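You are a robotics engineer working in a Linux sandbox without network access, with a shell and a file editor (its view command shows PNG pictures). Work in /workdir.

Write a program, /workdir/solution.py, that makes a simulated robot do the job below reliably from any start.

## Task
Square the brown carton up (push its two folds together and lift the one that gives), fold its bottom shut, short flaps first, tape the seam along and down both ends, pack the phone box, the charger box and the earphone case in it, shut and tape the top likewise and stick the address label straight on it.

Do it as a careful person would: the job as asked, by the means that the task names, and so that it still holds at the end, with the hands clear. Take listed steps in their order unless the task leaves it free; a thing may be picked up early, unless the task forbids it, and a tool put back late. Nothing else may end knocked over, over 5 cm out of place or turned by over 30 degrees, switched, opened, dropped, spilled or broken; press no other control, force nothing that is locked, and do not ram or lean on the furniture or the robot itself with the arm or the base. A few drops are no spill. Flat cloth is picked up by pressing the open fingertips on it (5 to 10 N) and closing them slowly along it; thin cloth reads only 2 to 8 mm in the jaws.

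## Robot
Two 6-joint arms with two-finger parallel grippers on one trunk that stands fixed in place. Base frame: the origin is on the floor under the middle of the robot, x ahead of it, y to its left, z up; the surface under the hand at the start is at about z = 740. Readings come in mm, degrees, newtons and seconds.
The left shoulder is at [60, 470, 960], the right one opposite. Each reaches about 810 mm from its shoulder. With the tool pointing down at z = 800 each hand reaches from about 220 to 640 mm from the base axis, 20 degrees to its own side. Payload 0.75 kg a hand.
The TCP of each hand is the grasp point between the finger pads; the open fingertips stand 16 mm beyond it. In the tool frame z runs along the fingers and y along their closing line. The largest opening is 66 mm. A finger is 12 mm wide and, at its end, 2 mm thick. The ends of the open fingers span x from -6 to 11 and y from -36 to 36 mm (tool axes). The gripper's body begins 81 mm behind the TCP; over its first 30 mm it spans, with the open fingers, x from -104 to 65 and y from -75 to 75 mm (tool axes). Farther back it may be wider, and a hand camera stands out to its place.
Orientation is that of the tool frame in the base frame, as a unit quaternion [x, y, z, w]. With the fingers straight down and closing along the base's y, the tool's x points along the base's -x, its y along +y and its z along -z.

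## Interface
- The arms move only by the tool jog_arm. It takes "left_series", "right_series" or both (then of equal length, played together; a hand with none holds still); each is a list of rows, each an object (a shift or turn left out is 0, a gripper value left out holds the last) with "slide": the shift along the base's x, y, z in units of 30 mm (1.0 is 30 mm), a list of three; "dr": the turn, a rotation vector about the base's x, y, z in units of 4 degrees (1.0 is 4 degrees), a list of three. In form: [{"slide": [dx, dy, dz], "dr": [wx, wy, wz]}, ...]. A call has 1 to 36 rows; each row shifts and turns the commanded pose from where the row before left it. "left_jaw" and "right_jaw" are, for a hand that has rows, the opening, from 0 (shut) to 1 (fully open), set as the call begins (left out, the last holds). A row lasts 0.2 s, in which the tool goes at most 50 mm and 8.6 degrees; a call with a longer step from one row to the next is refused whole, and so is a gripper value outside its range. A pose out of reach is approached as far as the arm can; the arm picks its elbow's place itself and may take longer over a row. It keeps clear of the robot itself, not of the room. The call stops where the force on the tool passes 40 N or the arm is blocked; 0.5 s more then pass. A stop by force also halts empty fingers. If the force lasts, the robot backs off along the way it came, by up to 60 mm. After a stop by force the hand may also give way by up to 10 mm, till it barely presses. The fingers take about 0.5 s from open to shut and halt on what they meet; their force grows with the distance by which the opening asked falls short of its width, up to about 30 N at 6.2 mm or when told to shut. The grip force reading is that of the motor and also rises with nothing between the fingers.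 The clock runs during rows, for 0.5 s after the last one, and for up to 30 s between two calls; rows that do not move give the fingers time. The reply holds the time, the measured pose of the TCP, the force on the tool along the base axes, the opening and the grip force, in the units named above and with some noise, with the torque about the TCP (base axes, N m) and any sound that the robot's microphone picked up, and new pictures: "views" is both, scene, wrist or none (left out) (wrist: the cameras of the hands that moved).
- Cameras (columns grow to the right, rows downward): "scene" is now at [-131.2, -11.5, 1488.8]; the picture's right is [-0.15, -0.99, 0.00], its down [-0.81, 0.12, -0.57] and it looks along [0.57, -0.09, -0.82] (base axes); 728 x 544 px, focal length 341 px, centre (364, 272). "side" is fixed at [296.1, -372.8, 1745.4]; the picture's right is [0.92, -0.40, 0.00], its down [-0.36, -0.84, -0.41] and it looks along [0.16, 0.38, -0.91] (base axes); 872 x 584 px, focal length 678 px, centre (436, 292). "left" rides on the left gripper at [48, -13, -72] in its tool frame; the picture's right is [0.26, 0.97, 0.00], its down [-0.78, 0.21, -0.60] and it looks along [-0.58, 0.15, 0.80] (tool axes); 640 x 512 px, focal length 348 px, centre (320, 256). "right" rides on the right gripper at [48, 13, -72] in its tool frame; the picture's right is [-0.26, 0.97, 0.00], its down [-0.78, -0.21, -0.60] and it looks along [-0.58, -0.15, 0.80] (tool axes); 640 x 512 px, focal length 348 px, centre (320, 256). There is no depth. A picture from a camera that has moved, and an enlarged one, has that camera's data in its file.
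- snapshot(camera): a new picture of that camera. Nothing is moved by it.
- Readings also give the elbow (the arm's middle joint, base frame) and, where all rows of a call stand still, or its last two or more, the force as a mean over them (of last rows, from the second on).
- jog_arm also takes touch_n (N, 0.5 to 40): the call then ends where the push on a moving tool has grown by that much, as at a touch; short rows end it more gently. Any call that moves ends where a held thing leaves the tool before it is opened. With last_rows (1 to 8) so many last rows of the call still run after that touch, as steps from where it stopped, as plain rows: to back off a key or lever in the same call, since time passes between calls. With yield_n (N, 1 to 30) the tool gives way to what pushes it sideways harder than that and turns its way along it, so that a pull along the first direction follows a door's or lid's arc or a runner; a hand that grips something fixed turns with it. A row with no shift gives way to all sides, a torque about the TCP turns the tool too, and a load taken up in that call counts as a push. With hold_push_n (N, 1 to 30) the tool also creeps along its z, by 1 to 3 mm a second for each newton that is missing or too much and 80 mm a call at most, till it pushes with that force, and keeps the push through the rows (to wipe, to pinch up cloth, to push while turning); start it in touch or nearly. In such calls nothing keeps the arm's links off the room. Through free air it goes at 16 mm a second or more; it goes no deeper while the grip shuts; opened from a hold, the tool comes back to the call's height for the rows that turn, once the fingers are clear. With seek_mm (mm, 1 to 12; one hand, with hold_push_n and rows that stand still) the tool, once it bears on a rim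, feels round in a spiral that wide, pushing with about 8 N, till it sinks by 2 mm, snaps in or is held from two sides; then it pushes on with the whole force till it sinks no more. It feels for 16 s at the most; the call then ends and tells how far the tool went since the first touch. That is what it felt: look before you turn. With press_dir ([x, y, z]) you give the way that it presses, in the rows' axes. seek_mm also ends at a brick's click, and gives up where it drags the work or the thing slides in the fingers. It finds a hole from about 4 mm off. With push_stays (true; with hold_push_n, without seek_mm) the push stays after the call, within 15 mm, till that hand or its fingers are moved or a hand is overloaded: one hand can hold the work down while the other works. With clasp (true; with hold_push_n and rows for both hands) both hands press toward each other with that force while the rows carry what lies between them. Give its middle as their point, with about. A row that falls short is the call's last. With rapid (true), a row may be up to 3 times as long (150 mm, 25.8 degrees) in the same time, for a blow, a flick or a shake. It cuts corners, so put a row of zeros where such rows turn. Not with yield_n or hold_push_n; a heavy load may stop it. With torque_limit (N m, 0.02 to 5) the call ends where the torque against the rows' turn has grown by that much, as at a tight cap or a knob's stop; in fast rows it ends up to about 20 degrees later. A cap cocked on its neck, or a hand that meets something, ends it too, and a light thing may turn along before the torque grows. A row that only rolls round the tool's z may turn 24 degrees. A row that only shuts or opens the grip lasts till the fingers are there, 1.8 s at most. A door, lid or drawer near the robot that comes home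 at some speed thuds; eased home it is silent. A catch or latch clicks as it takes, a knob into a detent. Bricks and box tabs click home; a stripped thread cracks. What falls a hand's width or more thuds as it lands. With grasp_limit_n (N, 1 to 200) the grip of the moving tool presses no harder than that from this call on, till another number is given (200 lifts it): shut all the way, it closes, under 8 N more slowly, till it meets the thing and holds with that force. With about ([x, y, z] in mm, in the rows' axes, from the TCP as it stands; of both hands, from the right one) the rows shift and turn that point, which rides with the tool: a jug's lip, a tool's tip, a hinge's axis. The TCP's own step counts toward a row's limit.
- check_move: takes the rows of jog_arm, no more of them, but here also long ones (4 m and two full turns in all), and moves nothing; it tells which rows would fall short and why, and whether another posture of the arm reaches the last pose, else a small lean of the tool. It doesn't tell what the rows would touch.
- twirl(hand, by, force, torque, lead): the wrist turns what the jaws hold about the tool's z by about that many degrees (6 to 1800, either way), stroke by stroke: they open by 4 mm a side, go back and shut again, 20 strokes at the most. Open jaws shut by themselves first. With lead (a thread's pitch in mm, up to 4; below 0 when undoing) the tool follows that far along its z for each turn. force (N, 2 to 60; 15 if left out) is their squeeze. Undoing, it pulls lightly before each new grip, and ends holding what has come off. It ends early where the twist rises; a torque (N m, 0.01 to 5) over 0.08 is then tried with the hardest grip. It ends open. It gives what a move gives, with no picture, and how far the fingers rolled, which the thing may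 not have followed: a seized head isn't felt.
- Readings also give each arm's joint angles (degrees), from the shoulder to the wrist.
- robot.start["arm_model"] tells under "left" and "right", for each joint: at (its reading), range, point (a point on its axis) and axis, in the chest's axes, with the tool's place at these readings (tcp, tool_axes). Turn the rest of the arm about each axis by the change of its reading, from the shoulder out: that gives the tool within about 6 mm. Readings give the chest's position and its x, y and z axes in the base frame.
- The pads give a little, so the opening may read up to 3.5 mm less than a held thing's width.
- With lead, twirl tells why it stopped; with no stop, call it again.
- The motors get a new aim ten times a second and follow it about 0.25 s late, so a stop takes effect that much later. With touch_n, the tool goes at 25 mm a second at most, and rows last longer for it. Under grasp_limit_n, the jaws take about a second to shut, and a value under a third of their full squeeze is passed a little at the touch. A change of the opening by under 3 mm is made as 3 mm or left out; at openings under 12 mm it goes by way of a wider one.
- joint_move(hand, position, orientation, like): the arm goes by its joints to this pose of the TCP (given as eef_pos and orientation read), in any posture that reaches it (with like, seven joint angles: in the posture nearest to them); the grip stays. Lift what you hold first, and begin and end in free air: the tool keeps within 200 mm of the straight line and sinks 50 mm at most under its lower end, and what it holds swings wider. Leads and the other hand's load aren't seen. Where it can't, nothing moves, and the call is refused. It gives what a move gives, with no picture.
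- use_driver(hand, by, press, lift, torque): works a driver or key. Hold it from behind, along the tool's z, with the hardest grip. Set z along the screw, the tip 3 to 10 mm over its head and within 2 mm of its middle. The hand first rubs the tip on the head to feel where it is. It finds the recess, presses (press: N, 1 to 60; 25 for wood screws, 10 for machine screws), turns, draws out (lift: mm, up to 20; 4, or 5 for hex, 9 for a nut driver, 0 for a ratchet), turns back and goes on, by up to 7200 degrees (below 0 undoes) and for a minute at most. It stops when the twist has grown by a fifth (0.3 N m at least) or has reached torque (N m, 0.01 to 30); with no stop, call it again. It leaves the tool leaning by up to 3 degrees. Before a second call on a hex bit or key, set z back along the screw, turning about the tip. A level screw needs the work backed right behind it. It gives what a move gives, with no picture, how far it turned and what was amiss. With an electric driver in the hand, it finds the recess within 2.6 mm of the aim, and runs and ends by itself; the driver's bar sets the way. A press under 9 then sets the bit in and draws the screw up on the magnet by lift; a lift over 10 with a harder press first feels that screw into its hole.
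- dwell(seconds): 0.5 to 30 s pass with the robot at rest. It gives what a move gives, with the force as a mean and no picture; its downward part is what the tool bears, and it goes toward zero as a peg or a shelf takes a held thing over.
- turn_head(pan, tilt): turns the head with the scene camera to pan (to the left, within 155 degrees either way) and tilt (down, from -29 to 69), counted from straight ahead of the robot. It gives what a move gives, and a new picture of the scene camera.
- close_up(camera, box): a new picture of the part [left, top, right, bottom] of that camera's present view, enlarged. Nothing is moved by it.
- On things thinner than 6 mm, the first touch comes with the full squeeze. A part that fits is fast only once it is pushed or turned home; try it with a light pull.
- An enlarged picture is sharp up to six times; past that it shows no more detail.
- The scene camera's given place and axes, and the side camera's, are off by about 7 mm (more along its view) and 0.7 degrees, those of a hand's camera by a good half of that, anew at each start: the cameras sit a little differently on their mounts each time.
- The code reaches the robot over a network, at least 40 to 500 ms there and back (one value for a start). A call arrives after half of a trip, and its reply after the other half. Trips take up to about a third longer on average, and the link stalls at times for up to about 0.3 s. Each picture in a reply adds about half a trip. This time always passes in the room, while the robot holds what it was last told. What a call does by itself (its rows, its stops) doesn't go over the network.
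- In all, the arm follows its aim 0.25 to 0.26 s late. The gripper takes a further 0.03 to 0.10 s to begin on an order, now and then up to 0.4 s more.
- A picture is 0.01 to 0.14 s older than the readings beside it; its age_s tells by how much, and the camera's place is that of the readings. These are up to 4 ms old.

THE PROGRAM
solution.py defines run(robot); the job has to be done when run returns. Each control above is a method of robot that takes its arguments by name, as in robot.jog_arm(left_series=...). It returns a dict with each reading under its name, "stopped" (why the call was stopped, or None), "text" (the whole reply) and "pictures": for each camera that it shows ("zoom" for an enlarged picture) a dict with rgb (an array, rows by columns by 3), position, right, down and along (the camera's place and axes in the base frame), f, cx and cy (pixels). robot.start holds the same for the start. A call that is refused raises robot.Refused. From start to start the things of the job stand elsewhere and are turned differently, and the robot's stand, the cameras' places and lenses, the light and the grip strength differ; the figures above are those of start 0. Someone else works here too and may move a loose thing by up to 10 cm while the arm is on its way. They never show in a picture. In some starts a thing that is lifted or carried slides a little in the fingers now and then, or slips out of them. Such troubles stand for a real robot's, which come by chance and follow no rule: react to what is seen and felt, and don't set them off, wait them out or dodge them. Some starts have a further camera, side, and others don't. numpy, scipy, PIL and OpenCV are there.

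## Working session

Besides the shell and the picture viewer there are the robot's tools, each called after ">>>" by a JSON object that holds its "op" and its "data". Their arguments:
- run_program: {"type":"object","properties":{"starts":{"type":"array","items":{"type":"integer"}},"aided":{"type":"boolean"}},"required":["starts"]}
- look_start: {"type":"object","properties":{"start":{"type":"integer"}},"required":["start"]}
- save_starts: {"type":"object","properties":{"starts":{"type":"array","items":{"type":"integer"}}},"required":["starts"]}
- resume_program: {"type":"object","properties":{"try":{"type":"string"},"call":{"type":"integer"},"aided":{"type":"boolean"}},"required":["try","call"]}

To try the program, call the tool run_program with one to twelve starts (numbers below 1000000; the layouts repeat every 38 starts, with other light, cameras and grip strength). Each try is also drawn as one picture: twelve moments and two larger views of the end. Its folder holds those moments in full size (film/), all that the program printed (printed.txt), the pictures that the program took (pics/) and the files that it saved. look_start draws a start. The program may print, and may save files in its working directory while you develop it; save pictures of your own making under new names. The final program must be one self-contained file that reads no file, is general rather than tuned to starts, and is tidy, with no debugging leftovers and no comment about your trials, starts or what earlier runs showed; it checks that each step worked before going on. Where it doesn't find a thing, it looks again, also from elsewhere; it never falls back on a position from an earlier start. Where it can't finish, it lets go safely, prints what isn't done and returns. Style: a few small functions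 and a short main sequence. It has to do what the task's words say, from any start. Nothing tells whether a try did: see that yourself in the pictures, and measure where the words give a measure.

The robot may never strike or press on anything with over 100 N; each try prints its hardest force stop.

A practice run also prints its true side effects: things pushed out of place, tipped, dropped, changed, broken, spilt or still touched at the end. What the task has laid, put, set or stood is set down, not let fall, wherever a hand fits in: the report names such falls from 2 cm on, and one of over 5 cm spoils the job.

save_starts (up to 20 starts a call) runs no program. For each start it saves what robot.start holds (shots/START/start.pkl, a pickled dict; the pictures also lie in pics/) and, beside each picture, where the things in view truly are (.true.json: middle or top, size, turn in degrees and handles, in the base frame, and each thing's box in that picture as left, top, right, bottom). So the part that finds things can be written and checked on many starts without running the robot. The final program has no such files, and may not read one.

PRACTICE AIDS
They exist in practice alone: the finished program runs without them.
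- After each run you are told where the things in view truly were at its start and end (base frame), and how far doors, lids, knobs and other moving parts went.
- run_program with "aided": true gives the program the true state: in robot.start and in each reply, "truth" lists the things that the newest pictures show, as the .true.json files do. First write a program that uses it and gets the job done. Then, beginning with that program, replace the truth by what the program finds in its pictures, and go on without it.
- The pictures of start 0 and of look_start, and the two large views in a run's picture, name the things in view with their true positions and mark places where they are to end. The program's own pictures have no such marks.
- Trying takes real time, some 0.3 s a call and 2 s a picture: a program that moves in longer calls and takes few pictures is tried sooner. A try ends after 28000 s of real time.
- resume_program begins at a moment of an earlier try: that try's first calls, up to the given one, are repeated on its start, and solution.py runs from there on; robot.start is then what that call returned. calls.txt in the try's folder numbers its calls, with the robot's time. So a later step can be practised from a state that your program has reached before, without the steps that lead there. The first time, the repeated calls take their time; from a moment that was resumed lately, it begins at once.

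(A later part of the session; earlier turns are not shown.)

>>> {"op": "run_program", "data": {"starts": [67,68,69,70,71,75,41,53]}}

```text
start 67: the program ran to its end; ended at 1538 s after 633 calls; force stops 0; side effects: none; picture: runs/140_start67/film.png
truly, at the start (base frame, mm): brown carton middle [480.0, -145.0, 742.0], turned -90.0 degrees; phone box middle [358.0, 114.0, 757.0], turned -59.0 degrees; brown carton inside top [438.0, -145.0, 818.0], turned -90.0 degrees; charger box middle [485.0, 169.0, 757.0], turned 49.0 degrees; earphone case middle [539.0, 31.0, 752.0], turned -30.0 degrees; address label middle [635.0, 80.0, 815.0], turned -90.0 degrees; brown carton left bottom flap middle [398.0, -110.0, 748.0], turned to 0.0 degrees (shut 90.0, open 0.0); brown carton front bottom flap middle [394.0, -145.0, 742.0], turned to 0.0 degrees (shut 90.0, open 0.0); brown carton left wall middle [480.0, -110.0, 748.0], turned to 2.0 degrees (shut 90.0, open 0.0); brown carton back bottom flap middle [394.0, -295.0, 751.0], turned to 0.0 degrees (shut 90.0, open 0.0); yellow test lead middle [375.0, 336.0, 743.0]; brown carton back wall middle [480.0, -295.0, 751.0], turned to 178.0 degrees (shut 90.0, open 0.0); brown carton left top flap middle [562.0, -110.0, 748.0], turned to 0.0 degrees (shut 90.0, open 0.0); brown carton front top flap middle [566.0, -145.0, 742.0], turned to 0.0 degrees (shut 90.0, open 0.0); white test lead middle [480.0, 339.0, 742.0]; brown carton back top flap middle [566.0, -295.0, 751.0], turned to 0.0 degrees (shut 90.0, open 0.0)
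truly, at the end (base frame, mm): brown carton middle [318.0, -156.0, 790.0], turned 136.0 degrees; phone box middle [421.0, -93.0, 764.0], turned 131.0 degrees; brown carton inside top [371.0, -101.0, 748.0], turned 136.0 degrees; charger box middle [357.0, -139.0, 763.0], turned 43.0 degrees; earphone case middle [394.0, -81.0, 793.0], turned -45.0 degrees; address label middle [348.0, -118.0, 840.0], turned -134.0 degrees; yellow banana plug middle [353.0, 483.0, 746.0], turned 0.0 degrees; yellow banana plug middle [397.0, 483.0, 746.0], turned 0.0 degrees; white usb plug middle [458.0, 481.0, 744.0], turned 0.0 degrees; yellow test lead middle [375.0, 336.0, 743.0]; white usb plug middle [502.0, 481.0, 744.0], turned 0.0 degrees; blue tape gun middle [523.0, -547.0, 769.0], turned 6.0 degrees; white test lead middle [480.0, 339.0, 742.0]
truly, parts that move: brown carton left bottom flap turns from 90 (shut) to 0 (open) degrees: 0 at the start, 0 to 150.6 on the way, 89.7 at the end; brown carton front bottom flap turns from 90 (shut) to 0 (open) degrees: 0 at the start, -5.4 to 90.4 on the way, 90 at the end; brown carton left wall turns from 90 (shut) to 0 (open) degrees: 2 at the start, 2 to 135 on the way, 87.4 at the end; brown carton back bottom flap turns from 90 (shut) to 0 (open) degrees: 0 at the start, -36.8 to 90.5 on the way, 90 at the end; brown carton back wall turns from 90 (shut) to 0 (open) degrees: 178 at the start, 45 to 178 on the way, 92.6 at the end; brown carton left top flap turns from 90 (shut) to 0 (open) degrees: 0 at the start, -1.4 to 132.9 on the way, 89.9 at the end; brown carton front top flap turns from 90 (shut) to 0 (open) degrees: 0 at the start, -61.3 to 90.4 on the way, 90.3 at the end; brown carton back top flap turns from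 90 (shut) to 0 (open) degrees: 0 at the start, -58.6 to 90.5 on the way, 90.2 at the end
The carton is packed, taped and labelled.

start 68: the program ran to its end; ended at 1789 s after 801 calls; force stops 0; side effects: none; picture: runs/140_start68/film.png
truly, at the start (base frame, mm): brown carton middle [430.0, -145.0, 742.0], turned -90.0 degrees; phone box middle [320.0, 80.0, 757.0], turned -88.0 degrees; brown carton inside top [388.0, -145.0, 818.0], turned -90.0 degrees; charger box middle [402.0, 164.0, 757.0], turned -168.0 degrees; earphone case middle [484.0, 23.0, 752.0], turned -91.0 degrees; address label middle [585.0, 80.0, 815.0], turned -90.0 degrees; brown carton front bottom flap middle [344.0, -145.0, 742.0], turned to 0.0 degrees (shut 90.0, open 0.0); brown carton left bottom flap middle [348.0, -110.0, 748.0], turned to 0.0 degrees (shut 90.0, open 0.0); brown carton left wall middle [430.0, -110.0, 748.0], turned to 2.0 degrees (shut 90.0, open 0.0); brown carton back bottom flap middle [344.0, -295.0, 751.0], turned to 0.0 degrees (shut 90.0, open 0.0); brown carton back wall middle [430.0, -295.0, 751.0], turned to 178.0 degrees (shut 90.0, open 0.0); brown carton left top flap middle [512.0, -110.0, 748.0], turned to 0.0 degrees (shut 90.0, open 0.0); brown carton front top flap middle [516.0, -145.0, 742.0], turned to 0.0 degrees (shut 90.0, open 0.0); brown carton back top flap middle [516.0, -295.0, 751.0], turned to 0.0 degrees (shut 90.0, open 0.0); label feeder middle [611.0, 80.0, 777.0], turned -90.0 degrees; yellow test lead middle [325.0, 337.0, 743.0]
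truly, at the end (base frame, mm): brown carton middle [317.0, -161.0, 790.0], turned 139.0 degrees; phone box middle [416.0, -93.0, 764.0], turned -46.0 degrees; brown carton inside top [367.0, -103.0, 748.0], turned 139.0 degrees; charger box middle [355.0, -141.0, 763.0], turned -132.0 degrees; earphone case middle [391.0, -84.0, 793.0], turned -131.0 degrees; address label middle [345.0, -123.0, 840.0], turned -130.0 degrees; yellow banana plug middle [303.0, 484.0, 746.0], turned 0.0 degrees; yellow banana plug middle [347.0, 484.0, 746.0], turned 0.0 degrees; white usb plug middle [408.0, 482.0, 744.0], turned 0.0 degrees; blue tape gun middle [474.0, -538.0, 769.0], turned 9.0 degrees; white usb plug middle [452.0, 481.0, 744.0], turned 0.0 degrees; yellow test lead middle [325.0, 337.0, 743.0]; white test lead middle [430.0, 339.0, 742.0]; bench meter middle [600.0, 600.0, 790.0], turned -90.0 degrees
truly, parts that move: brown carton front bottom flap turns from 90 (shut) to 0 (open) degrees: 0 at the start, -5.5 to 90.4 on the way, 90 at the end; brown carton left bottom flap turns from 90 (shut) to 0 (open) degrees: 0 at the start, 0 to 151.3 on the way, 89.7 at the end; brown carton left wall turns from 90 (shut) to 0 (open) degrees: 2 at the start, 2 to 135 on the way, 87.5 at the end; brown carton back bottom flap turns from 90 (shut) to 0 (open) degrees: 0 at the start, -19.8 to 90.5 on the way, 90 at the end; brown carton back wall turns from 90 (shut) to 0 (open) degrees: 178 at the start, 45 to 178 on the way, 92.5 at the end; brown carton left top flap turns from 90 (shut) to 0 (open) degrees: 0 at the start, -0.5 to 132.9 on the way, 90 at the end; brown carton front top flap turns from 90 (shut) to 0 (open) degrees: 0 at the start, -68 to 90.4 on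 the way, 90.3 at the end; brown carton back top flap turns from 90 (shut) to 0 (open) degrees: 0 at the start, -59.8 to 90.5 on the way, 90.3 at the end
The carton is packed, taped and labelled.

start 69: the program ran to its end; ended at 1550 s after 649 calls; force stops 0; side effects: none; picture: runs/140_start69/film.png
truly, at the start (base frame, mm): brown carton middle [442.0, -114.0, 742.0], turned -107.0 degrees; phone box middle [328.0, 184.0, 757.0], turned -99.0 degrees; brown carton inside top [402.0, -102.0, 818.0], turned -107.0 degrees; charger box middle [446.0, 189.0, 757.0], turned 3.0 degrees; earphone case middle [453.0, 81.0, 752.0], turned 61.0 degrees; address label middle [632.0, 129.0, 815.0], turned -61.0 degrees; brown carton left bottom flap middle [373.0, -57.0, 748.0], turned to 0.0 degrees (shut 90.0, open 0.0); brown carton front bottom flap middle [360.0, -89.0, 742.0], turned to 0.0 degrees (shut 90.0, open 0.0); brown carton back bottom flap middle [317.0, -233.0, 751.0], turned to 0.0 degrees (shut 90.0, open 0.0); brown carton left wall middle [452.0, -80.0, 748.0], turned to 2.0 degrees (shut 90.0, open 0.0); brown carton back wall middle [399.0, -258.0, 751.0], turned to 178.0 degrees (shut 90.0, open 0.0); brown carton left top flap middle [531.0, -104.0, 748.0], turned to 0.0 degrees (shut 90.0, open 0.0); brown carton front top flap middle [525.0, -139.0, 742.0], turned to 0.0 degrees (shut 90.0, open 0.0); brown carton back top flap middle [482.0, -282.0, 751.0], turned to 0.0 degrees (shut 90.0, open 0.0); yellow test lead middle [325.0, 386.0, 743.0]; white test lead middle [430.0, 389.0, 742.0]
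truly, at the end (base frame, mm): brown carton middle [319.0, -157.0, 790.0], turned 138.0 degrees; phone box middle [418.0, -90.0, 764.0], turned -47.0 degrees; brown carton inside top [370.0, -99.0, 748.0], turned 138.0 degrees; charger box middle [354.0, -135.0, 763.0], turned 47.0 degrees; earphone case middle [391.0, -78.0, 793.0], turned 131.0 degrees; address label middle [349.0, -122.0, 840.0], turned -133.0 degrees; yellow banana plug middle [303.0, 533.0, 746.0], turned 0.0 degrees; yellow banana plug middle [347.0, 533.0, 746.0], turned 0.0 degrees; white usb plug middle [408.0, 531.0, 744.0], turned 0.0 degrees; yellow test lead middle [325.0, 386.0, 743.0]; white usb plug middle [452.0, 531.0, 744.0], turned 0.0 degrees; blue tape gun middle [488.0, -486.0, 769.0], turned 9.0 degrees; white test lead middle [430.0, 389.0, 742.0]
truly, parts that move: brown carton left bottom flap turns from 90 (shut) to 0 (open) degrees: 0 at the start, -0.2 to 151.3 on the way, 89.7 at the end; brown carton front bottom flap turns from 90 (shut) to 0 (open) degrees: 0 at the start, -2.7 to 90.4 on the way, 90 at the end; brown carton back bottom flap turns from 90 (shut) to 0 (open) degrees: 0 at the start, -20.6 to 90.5 on the way, 90 at the end; brown carton left wall turns from 90 (shut) to 0 (open) degrees: 2 at the start, 2 to 135 on the way, 87.5 at the end; brown carton back wall turns from 90 (shut) to 0 (open) degrees: 178 at the start, 45 to 178 on the way, 92.5 at the end; brown carton left top flap turns from 90 (shut) to 0 (open) degrees: 0 at the start, -1.3 to 133 on the way, 90 at the end; brown carton front top flap turns from 90 (shut) to 0 (open) degrees: 0 at the start, -60.9 to 90.4 on the way, 90.3 at the end; brown carton back top flap turns from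 90 (shut) to 0 (open) degrees: 0 at the start, -59.8 to 90.5 on the way, 90.3 at the end
The carton is packed, taped and labelled.

start 70: the program ran to its end; ended at 1388 s after 588 calls; force stops 0; side effects: none; picture: runs/140_start70/film.png
truly, at the start (base frame, mm): brown carton middle [439.0, -91.0, 742.0], turned -67.0 degrees; phone box middle [300.0, 102.0, 757.0], turned -94.0 degrees; brown carton inside top [400.0, -107.0, 818.0], turned -67.0 degrees; charger box middle [387.0, 175.0, 757.0], turned -155.0 degrees; earphone case middle [493.0, 224.0, 752.0], turned -84.0 degrees; address label middle [582.0, 89.0, 815.0], turned -94.0 degrees; brown carton left bottom flap middle [349.0, -91.0, 748.0], turned to 0.0 degrees (shut 90.0, open 0.0); brown carton front bottom flap middle [359.0, -124.0, 742.0], turned to 0.0 degrees (shut 90.0, open 0.0); brown carton left wall middle [425.0, -59.0, 748.0], turned to 2.0 degrees (shut 90.0, open 0.0); yellow test lead middle [325.0, 386.0, 743.0]; brown carton back bottom flap middle [417.0, -263.0, 751.0], turned to 0.0 degrees (shut 90.0, open 0.0); brown carton left top flap middle [501.0, -27.0, 748.0], turned to 0.0 degrees (shut 90.0, open 0.0); white test lead middle [430.0, 389.0, 742.0]; label feeder middle [608.0, 87.0, 777.0], turned -94.0 degrees; brown carton front top flap middle [518.0, -57.0, 742.0], turned to 0.0 degrees (shut 90.0, open 0.0); brown carton back wall middle [497.0, -229.0, 751.0], turned to 178.0 degrees (shut 90.0, open 0.0)
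truly, at the end (base frame, mm): brown carton middle [312.0, -158.0, 790.0], turned 138.0 degrees; phone box middle [407.0, -88.0, 764.0], turned -43.0 degrees; charger box middle [346.0, -140.0, 763.0], turned -133.0 degrees; earphone case middle [379.0, -75.0, 793.0], turned -133.0 degrees; address label middle [339.0, -115.0, 840.0], turned -132.0 degrees; yellow banana plug middle [303.0, 533.0, 746.0], turned 0.0 degrees; yellow banana plug middle [347.0, 533.0, 746.0], turned 0.0 degrees; white usb plug middle [408.0, 531.0, 744.0], turned 0.0 degrees; yellow test lead middle [325.0, 386.0, 743.0]; white usb plug middle [452.0, 531.0, 744.0], turned 0.0 degrees; white test lead middle [430.0, 389.0, 742.0]; blue tape gun middle [477.0, -422.0, 769.0], turned 19.0 degrees
truly, parts that move: brown carton left bottom flap turns from 90 (shut) to 0 (open) degrees: 0 at the start, -0.4 to 149.9 on the way, 89.7 at the end; brown carton front bottom flap turns from 90 (shut) to 0 (open) degrees: 0 at the start, -5.9 to 90.4 on the way, 90 at the end; brown carton left wall turns from 90 (shut) to 0 (open) degrees: 2 at the start, 2 to 135 on the way, 87.4 at the end; brown carton back bottom flap turns from 90 (shut) to 0 (open) degrees: 0 at the start, -18.9 to 90.5 on the way, 90 at the end; brown carton left top flap turns from 90 (shut) to 0 (open) degrees: 0 at the start, -0.9 to 132.9 on the way, 90 at the end; brown carton front top flap turns from 90 (shut) to 0 (open) degrees: 0 at the start, -60.6 to 90.4 on the way, 90.3 at the end; brown carton back wall turns from 90 (shut) to 0 (open) degrees: 178 at the start, 45 to 178 on the way, 92.6 at the end; brown carton back top flap turns from 90 (shut) to 0 (open) degrees: 0 at the start, -60.7 to 90.5 on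 the way, 90.3 at the end
The carton is packed, taped and labelled.

start 71: the program ran to its end; ended at 1395 s after 583 calls; force stops 0; side effects: none; picture: runs/140_start71/film.png
truly, at the start (base frame, mm): brown carton middle [371.0, -96.0, 742.0], turned -78.0 degrees; phone box middle [314.0, 154.0, 757.0], turned -84.0 degrees; brown carton inside top [330.0, -105.0, 818.0], turned -78.0 degrees; charger box middle [450.0, 189.0, 757.0], turned -95.0 degrees; earphone case middle [429.0, 107.0, 752.0], turned -154.0 degrees; address label middle [561.0, 208.0, 815.0], turned -115.0 degrees; brown carton left wall middle [364.0, -61.0, 748.0], turned to 2.0 degrees (shut 90.0, open 0.0); brown carton left bottom flap middle [283.0, -79.0, 748.0], turned to 0.0 degrees (shut 90.0, open 0.0); brown carton front bottom flap middle [287.0, -114.0, 742.0], turned to 0.0 degrees (shut 90.0, open 0.0); label feeder middle [585.0, 197.0, 777.0], turned -115.0 degrees; brown carton left top flap middle [444.0, -44.0, 748.0], turned to 0.0 degrees (shut 90.0, open 0.0); brown carton front top flap middle [456.0, -77.0, 742.0], turned to 0.0 degrees (shut 90.0, open 0.0); brown carton back wall middle [404.0, -242.0, 751.0], turned to 178.0 degrees (shut 90.0, open 0.0); brown carton back bottom flap middle [319.0, -261.0, 751.0], turned to 0.0 degrees (shut 90.0, open 0.0); brown carton back top flap middle [488.0, -223.0, 751.0], turned to 0.0 degrees (shut 90.0, open 0.0); yellow test lead middle [325.0, 387.0, 743.0]
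truly, at the end (base frame, mm): brown carton middle [320.0, -162.0, 790.0], turned 138.0 degrees; phone box middle [420.0, -93.0, 764.0], turned -42.0 degrees; brown carton inside top [372.0, -105.0, 748.0], turned 138.0 degrees; charger box middle [355.0, -143.0, 763.0], turned -134.0 degrees; earphone case middle [394.0, -85.0, 793.0], turned -132.0 degrees; address label middle [348.0, -123.0, 840.0], turned -132.0 degrees; yellow banana plug middle [303.0, 534.0, 746.0], turned 0.0 degrees; yellow banana plug middle [347.0, 534.0, 746.0], turned 0.0 degrees; white usb plug middle [408.0, 532.0, 744.0], turned 0.0 degrees; yellow test lead middle [325.0, 387.0, 743.0]; blue tape gun middle [467.0, -501.0, 769.0], turned 7.0 degrees; white usb plug middle [452.0, 531.0, 744.0], turned 0.0 degrees; white test lead middle [430.0, 389.0, 742.0]
truly, parts that move: brown carton left wall turns from 90 (shut) to 0 (open) degrees: 2 at the start, 2 to 135 on the way, 87.6 at the end; brown carton left bottom flap turns from 90 (shut) to 0 (open) degrees: 0 at the start, 0 to 150.8 on the way, 89.7 at the end; brown carton front bottom flap turns from 90 (shut) to 0 (open) degrees: 0 at the start, -6.1 to 90.4 on the way, 90 at the end; brown carton left top flap turns from 90 (shut) to 0 (open) degrees: 0 at the start, -0.2 to 132.9 on the way, 90 at the end; brown carton front top flap turns from 90 (shut) to 0 (open) degrees: 0 at the start, -59.9 to 90.4 on the way, 90.3 at the end; brown carton back wall turns from 90 (shut) to 0 (open) degrees: 178 at the start, 45 to 178 on the way, 92.4 at the end; brown carton back bottom flap turns from 90 (shut) to 0 (open) degrees: 0 at the start, -17.9 to 90.4 on the way, 90 at the end; brown carton back top flap turns from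 90 (shut) to 0 (open) degrees: 0 at the start, -58.8 to 90.5 on the way, 90.3 at the end
The carton is packed, taped and labelled.

start 75: the program ran to its end; ended at 1573 s after 666 calls; force stops 0; side effects: none; picture: runs/140_start75/film.png
truly, at the start (base frame, mm): phone box middle [378.0, 1.0, 757.0], turned -73.0 degrees; brown carton inside top [385.0, -287.0, 818.0], turned 7.0 degrees; charger box middle [358.0, 125.0, 757.0], turned -104.0 degrees; earphone case middle [489.0, 41.0, 752.0], turned -140.0 degrees; address label middle [620.0, 63.0, 815.0], turned -99.0 degrees; brown carton back bottom flap middle [539.0, -314.0, 751.0], turned to 0.0 degrees (shut 90.0, open 0.0); brown carton front bottom flap middle [390.0, -331.0, 742.0], turned to 0.0 degrees (shut 90.0, open 0.0); brown carton left bottom flap middle [355.0, -332.0, 748.0], turned to 0.0 degrees (shut 90.0, open 0.0); brown carton back wall middle [529.0, -228.0, 751.0], turned to 178.0 degrees (shut 90.0, open 0.0); brown carton left wall middle [345.0, -250.0, 748.0], turned to 2.0 degrees (shut 90.0, open 0.0); brown carton back top flap middle [519.0, -142.0, 751.0], turned to 0.0 degrees (shut 90.0, open 0.0); brown carton front top flap middle [370.0, -160.0, 742.0], turned to 0.0 degrees (shut 90.0, open 0.0); brown carton left top flap middle [335.0, -168.0, 748.0], turned to 0.0 degrees (shut 90.0, open 0.0); blue tape gun middle [429.0, -560.0, 769.0], turned 3.0 degrees; carton leaflet middle [811.0, -326.0, 873.0], turned -86.0 degrees; yellow test lead middle [325.0, 287.0, 743.0]
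truly, at the end (base frame, mm): brown carton middle [319.0, -157.0, 790.0], turned 137.0 degrees; phone box middle [417.0, -86.0, 764.0], turned -44.0 degrees; brown carton inside top [371.0, -100.0, 748.0], turned 137.0 degrees; charger box middle [351.0, -137.0, 763.0], turned -134.0 degrees; earphone case middle [387.0, -72.0, 793.0], turned 46.0 degrees; address label middle [344.0, -116.0, 840.0], turned -134.0 degrees; yellow banana plug middle [303.0, 434.0, 746.0], turned 0.0 degrees; yellow banana plug middle [347.0, 434.0, 746.0], turned 0.0 degrees; blue tape gun middle [434.0, -551.0, 769.0], turned 5.0 degrees; white usb plug middle [408.0, 432.0, 744.0], turned 0.0 degrees; white usb plug middle [452.0, 431.0, 744.0], turned 0.0 degrees; yellow test lead middle [325.0, 287.0, 743.0]; bench meter middle [600.0, 550.0, 790.0], turned -90.0 degrees; white test lead middle [430.0, 289.0, 742.0]
truly, parts that move: brown carton back bottom flap turns from 90 (shut) to 0 (open) degrees: 0 at the start, -20.3 to 90.7 on the way, 90 at the end; brown carton front bottom flap turns from 90 (shut) to 0 (open) degrees: 0 at the start, -1.7 to 90.6 on the way, 90 at the end; brown carton left bottom flap turns from 90 (shut) to 0 (open) degrees: 0 at the start, -0.7 to 151 on the way, 89.7 at the end; brown carton back wall turns from 90 (shut) to 0 (open) degrees: 178 at the start, 45 to 178 on the way, 92.2 at the end; brown carton left wall turns from 90 (shut) to 0 (open) degrees: 2 at the start, 2 to 135 on the way, 87.8 at the end; brown carton back top flap turns from 90 (shut) to 0 (open) degrees: 0 at the start, -59.2 to 90.5 on the way, 90.3 at the end; brown carton front top flap turns from 90 (shut) to 0 (open) degrees: 0 at the start, -61.1 to 90.5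 on the way, 90.3 at the end; brown carton left top flap turns from 90 (shut) to 0 (open) degrees: 0 at the start, -0.6 to 132.9 on the way, 90 at the end
The carton is packed, taped and labelled.

start 41: the program ran to its end; ended at 1617 s after 738 calls; force stops 0; side effects: none; picture: runs/140_start41/film.png
truly, at the start (base frame, mm): brown carton middle [414.0, -165.0, 742.0], turned -112.0 degrees; phone box middle [313.0, 61.0, 757.0], turned -97.0 degrees; brown carton inside top [375.0, -149.0, 818.0], turned -112.0 degrees; charger box middle [404.0, 64.0, 757.0], turned 92.0 degrees; earphone case middle [502.0, 84.0, 752.0], turned 42.0 degrees; address label middle [591.0, 87.0, 815.0], turned -91.0 degrees; brown carton left wall middle [427.0, -133.0, 748.0], turned to 2.0 degrees (shut 90.0, open 0.0); brown carton front bottom flap middle [334.0, -132.0, 742.0], turned to 0.0 degrees (shut 90.0, open 0.0); brown carton left bottom flap middle [351.0, -101.0, 748.0], turned to 0.0 degrees (shut 90.0, open 0.0); brown carton back wall middle [357.0, -304.0, 751.0], turned to 178.0 degrees (shut 90.0, open 0.0); brown carton back bottom flap middle [277.0, -271.0, 751.0], turned to 0.0 degrees (shut 90.0, open 0.0); brown carton left top flap middle [503.0, -164.0, 748.0], turned to 0.0 degrees (shut 90.0, open 0.0); brown carton front top flap middle [494.0, -198.0, 742.0], turned to 0.0 degrees (shut 90.0, open 0.0); brown carton back top flap middle [436.0, -336.0, 751.0], turned to 0.0 degrees (shut 90.0, open 0.0); yellow test lead middle [325.0, 337.0, 743.0]; white test lead middle [430.0, 339.0, 742.0]
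truly, at the end (base frame, mm): brown carton middle [317.0, -154.0, 790.0], turned 135.0 degrees; phone box middle [420.0, -92.0, 764.0], turned -49.0 degrees; brown carton inside top [371.0, -100.0, 748.0], turned 135.0 degrees; charger box middle [350.0, -134.0, 763.0], turned 44.0 degrees; earphone case middle [392.0, -80.0, 793.0], turned 44.0 degrees; address label middle [344.0, -117.0, 840.0], turned -135.0 degrees; yellow banana plug middle [303.0, 484.0, 746.0], turned 0.0 degrees; yellow banana plug middle [347.0, 484.0, 746.0], turned 0.0 degrees; white usb plug middle [408.0, 482.0, 744.0], turned 0.0 degrees; white usb plug middle [452.0, 481.0, 744.0], turned 0.0 degrees; yellow test lead middle [325.0, 337.0, 743.0]; white test lead middle [430.0, 339.0, 742.0]; blue tape gun middle [529.0, -568.0, 769.0], turned -1.0 degrees; bench meter middle [600.0, 600.0, 790.0], turned -90.0 degrees
truly, parts that move: brown carton left wall turns from 90 (shut) to 0 (open) degrees: 2 at the start, 2 to 134.3 on the way, 87.6 at the end; brown carton front bottom flap turns from 90 (shut) to 0 (open) degrees: 0 at the start, -5.5 to 90.4 on the way, 90 at the end; brown carton left bottom flap turns from 90 (shut) to 0 (open) degrees: 0 at the start, -0.6 to 151.5 on the way, 89.7 at the end; brown carton back wall turns from 90 (shut) to 0 (open) degrees: 178 at the start, 45.7 to 178 on the way, 92.4 at the end; brown carton back bottom flap turns from 90 (shut) to 0 (open) degrees: 0 at the start, -19.2 to 90.5 on the way, 90 at the end; brown carton left top flap turns from 90 (shut) to 0 (open) degrees: 0 at the start, 0 to 132.9 on the way, 90 at the end; brown carton front top flap turns from 90 (shut) to 0 (open) degrees: 0 at the start, -62.4 to 90.4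 on the way, 90.3 at the end; brown carton back top flap turns from 90 (shut) to 0 (open) degrees: 0 at the start, -59.4 to 90.5 on the way, 90.3 at the end
The carton is packed, taped and labelled.

start 53: the program ran to its end; ended at 1667 s after 681 calls; force stops 0; side effects: none; picture: runs/140_start53/film.png
truly, at the start (base frame, mm): phone box middle [309.0, 155.0, 757.0], turned -82.0 degrees; brown carton inside top [460.0, -73.0, 818.0], turned -155.0 degrees; charger box middle [494.0, 137.0, 757.0], turned 31.0 degrees; earphone case middle [297.0, 31.0, 752.0], turned 95.0 degrees; address label middle [590.0, 89.0, 815.0], turned -87.0 degrees; brown carton back wall middle [342.0, -174.0, 751.0], turned to 178.0 degrees (shut 90.0, open 0.0); brown carton back bottom flap middle [305.0, -96.0, 751.0], turned to 0.0 degrees (shut 90.0, open 0.0); brown carton left bottom flap middle [475.0, -21.0, 748.0], turned to 0.0 degrees (shut 90.0, open 0.0); brown carton front bottom flap middle [441.0, -33.0, 742.0], turned to 0.0 degrees (shut 90.0, open 0.0); yellow test lead middle [325.0, 386.0, 743.0]; white test lead middle [430.0, 389.0, 742.0]; label feeder middle [616.0, 90.0, 777.0], turned -87.0 degrees; brown carton back top flap middle [378.0, -253.0, 751.0], turned to 0.0 degrees (shut 90.0, open 0.0); brown carton left wall middle [509.0, -96.0, 748.0], turned to 2.0 degrees (shut 90.0, open 0.0); brown carton front top flap middle [514.0, -189.0, 742.0], turned to 0.0 degrees (shut 90.0, open 0.0); brown carton left top flap middle [544.0, -171.0, 748.0], turned to 0.0 degrees (shut 90.0, open 0.0)
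truly, at the end (base frame, mm): brown carton middle [320.0, -163.0, 790.0], turned 138.0 degrees; phone box middle [415.0, -93.0, 764.0], turned -43.0 degrees; brown carton inside top [371.0, -106.0, 748.0], turned 138.0 degrees; charger box middle [356.0, -146.0, 763.0], turned 47.0 degrees; earphone case middle [395.0, -84.0, 793.0], turned -131.0 degrees; address label middle [347.0, -122.0, 840.0], turned -133.0 degrees; yellow banana plug middle [303.0, 533.0, 746.0], turned 0.0 degrees; yellow banana plug middle [347.0, 533.0, 746.0], turned 0.0 degrees; white usb plug middle [408.0, 531.0, 744.0], turned 0.0 degrees; yellow test lead middle [325.0, 386.0, 743.0]; white usb plug middle [452.0, 531.0, 744.0], turned 0.0 degrees; blue tape gun middle [470.0, -457.0, 769.0], turned -3.0 degrees; white test lead middle [430.0, 389.0, 742.0]
truly, parts that move: brown carton back wall turns from 90 (shut) to 0 (open) degrees: 178 at the start, 45 to 178 on the way, 92.6 at the end; brown carton back bottom flap turns from 90 (shut) to 0 (open) degrees: 0 at the start, -19.4 to 90.5 on the way, 90 at the end; brown carton left bottom flap turns from 90 (shut) to 0 (open) degrees: 0 at the start, 0 to 150.9 on the way, 89.7 at the end; brown carton front bottom flap turns from 90 (shut) to 0 (open) degrees: 0 at the start, -7 to 90.4 on the way, 90 at the end; brown carton back top flap turns from 90 (shut) to 0 (open) degrees: 0 at the start, -56.6 to 90.5 on the way, 90.3 at the end; brown carton left wall turns from 90 (shut) to 0 (open) degrees: 2 at the start, 2 to 135 on the way, 87.4 at the end; brown carton front top flap turns from 90 (shut) to 0 (open) degrees: 0 at the start, -59.8 to 90.4 on the way, 90.2 at the end; brown carton left top flap turns from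 90 (shut) to 0 (open) degrees: 0 at the start, -0.4 to 133 on the way, 90 at the end
The carton is packed, taped and labelled.
```

```bash
cd /workdir; ls; ls runs | tail -20
```

```text
__pycache__
camerr.py
dev
dry.py
dryall.sh
ed.py
final.py
hd.sh
lay.py
lg.sh
margins.py
mk.py
mk.sh
mont.py
ortho.py
pics
runs
shots
solution.py
src
src_125
src_138
start0
tab.py
tmp
v
x
z.sh
136_start5
136_start6
137_start17
138_start17
139_start18
139_start20
139_start21
139_start23
139_start24
139_start25
139_start26
139_start27
140_start41
140_start53
140_start67
140_start68
140_start69
140_start70
140_start71
140_start75
```

```bash
cd /workdir; for d in runs/140_*; do echo == $d; cat $d/printed.txt; wc -l $d/calls.txt; tail -1 $d/calls.txt; ls $d; ls $d/pics | wc -l; done
```

```text
== runs/140_start41
The carton is packed, taped and labelled.
738 runs/140_start41/calls.txt
738 1616.5 s close_up
calls.txt
film
film.png
pics
printed.txt
solution.py
224
== runs/140_start53
The carton is packed, taped and labelled.
681 runs/140_start53/calls.txt
681 1666.6 s close_up
calls.txt
film
film.png
pics
printed.txt
solution.py
200
== runs/140_start67
The carton is packed, taped and labelled.
633 runs/140_start67/calls.txt
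633 1538.0 s close_up
calls.txt
film
film.png
pics
printed.txt
solution.py
192
== runs/140_start68
The carton is packed, taped and labelled.
801 runs/140_start68/calls.txt
801 1788.3 s close_up
calls.txt
film
film.png
pics
printed.txt
solution.py
234
== runs/140_start69
The carton is packed, taped and labelled.
649 runs/140_start69/calls.txt
649 1549.7 s close_up
calls.txt
film
film.png
pics
printed.txt
solution.py
198
== runs/140_start70
The carton is packed, taped and labelled.
588 runs/140_start70/calls.txt
588 1387.4 s close_up
calls.txt
film
film.png
pics
printed.txt
solution.py
186
== runs/140_start71
The carton is packed, taped and labelled.
583 runs/140_start71/calls.txt
583 1394.4 s close_up
calls.txt
film
film.png
pics
printed.txt
solution.py
180
== runs/140_start75
The carton is packed, taped and labelled.
666 runs/140_start75/calls.txt
666 1572.8 s close_up
calls.txt
film
film.png
pics
printed.txt
solution.py
210
```

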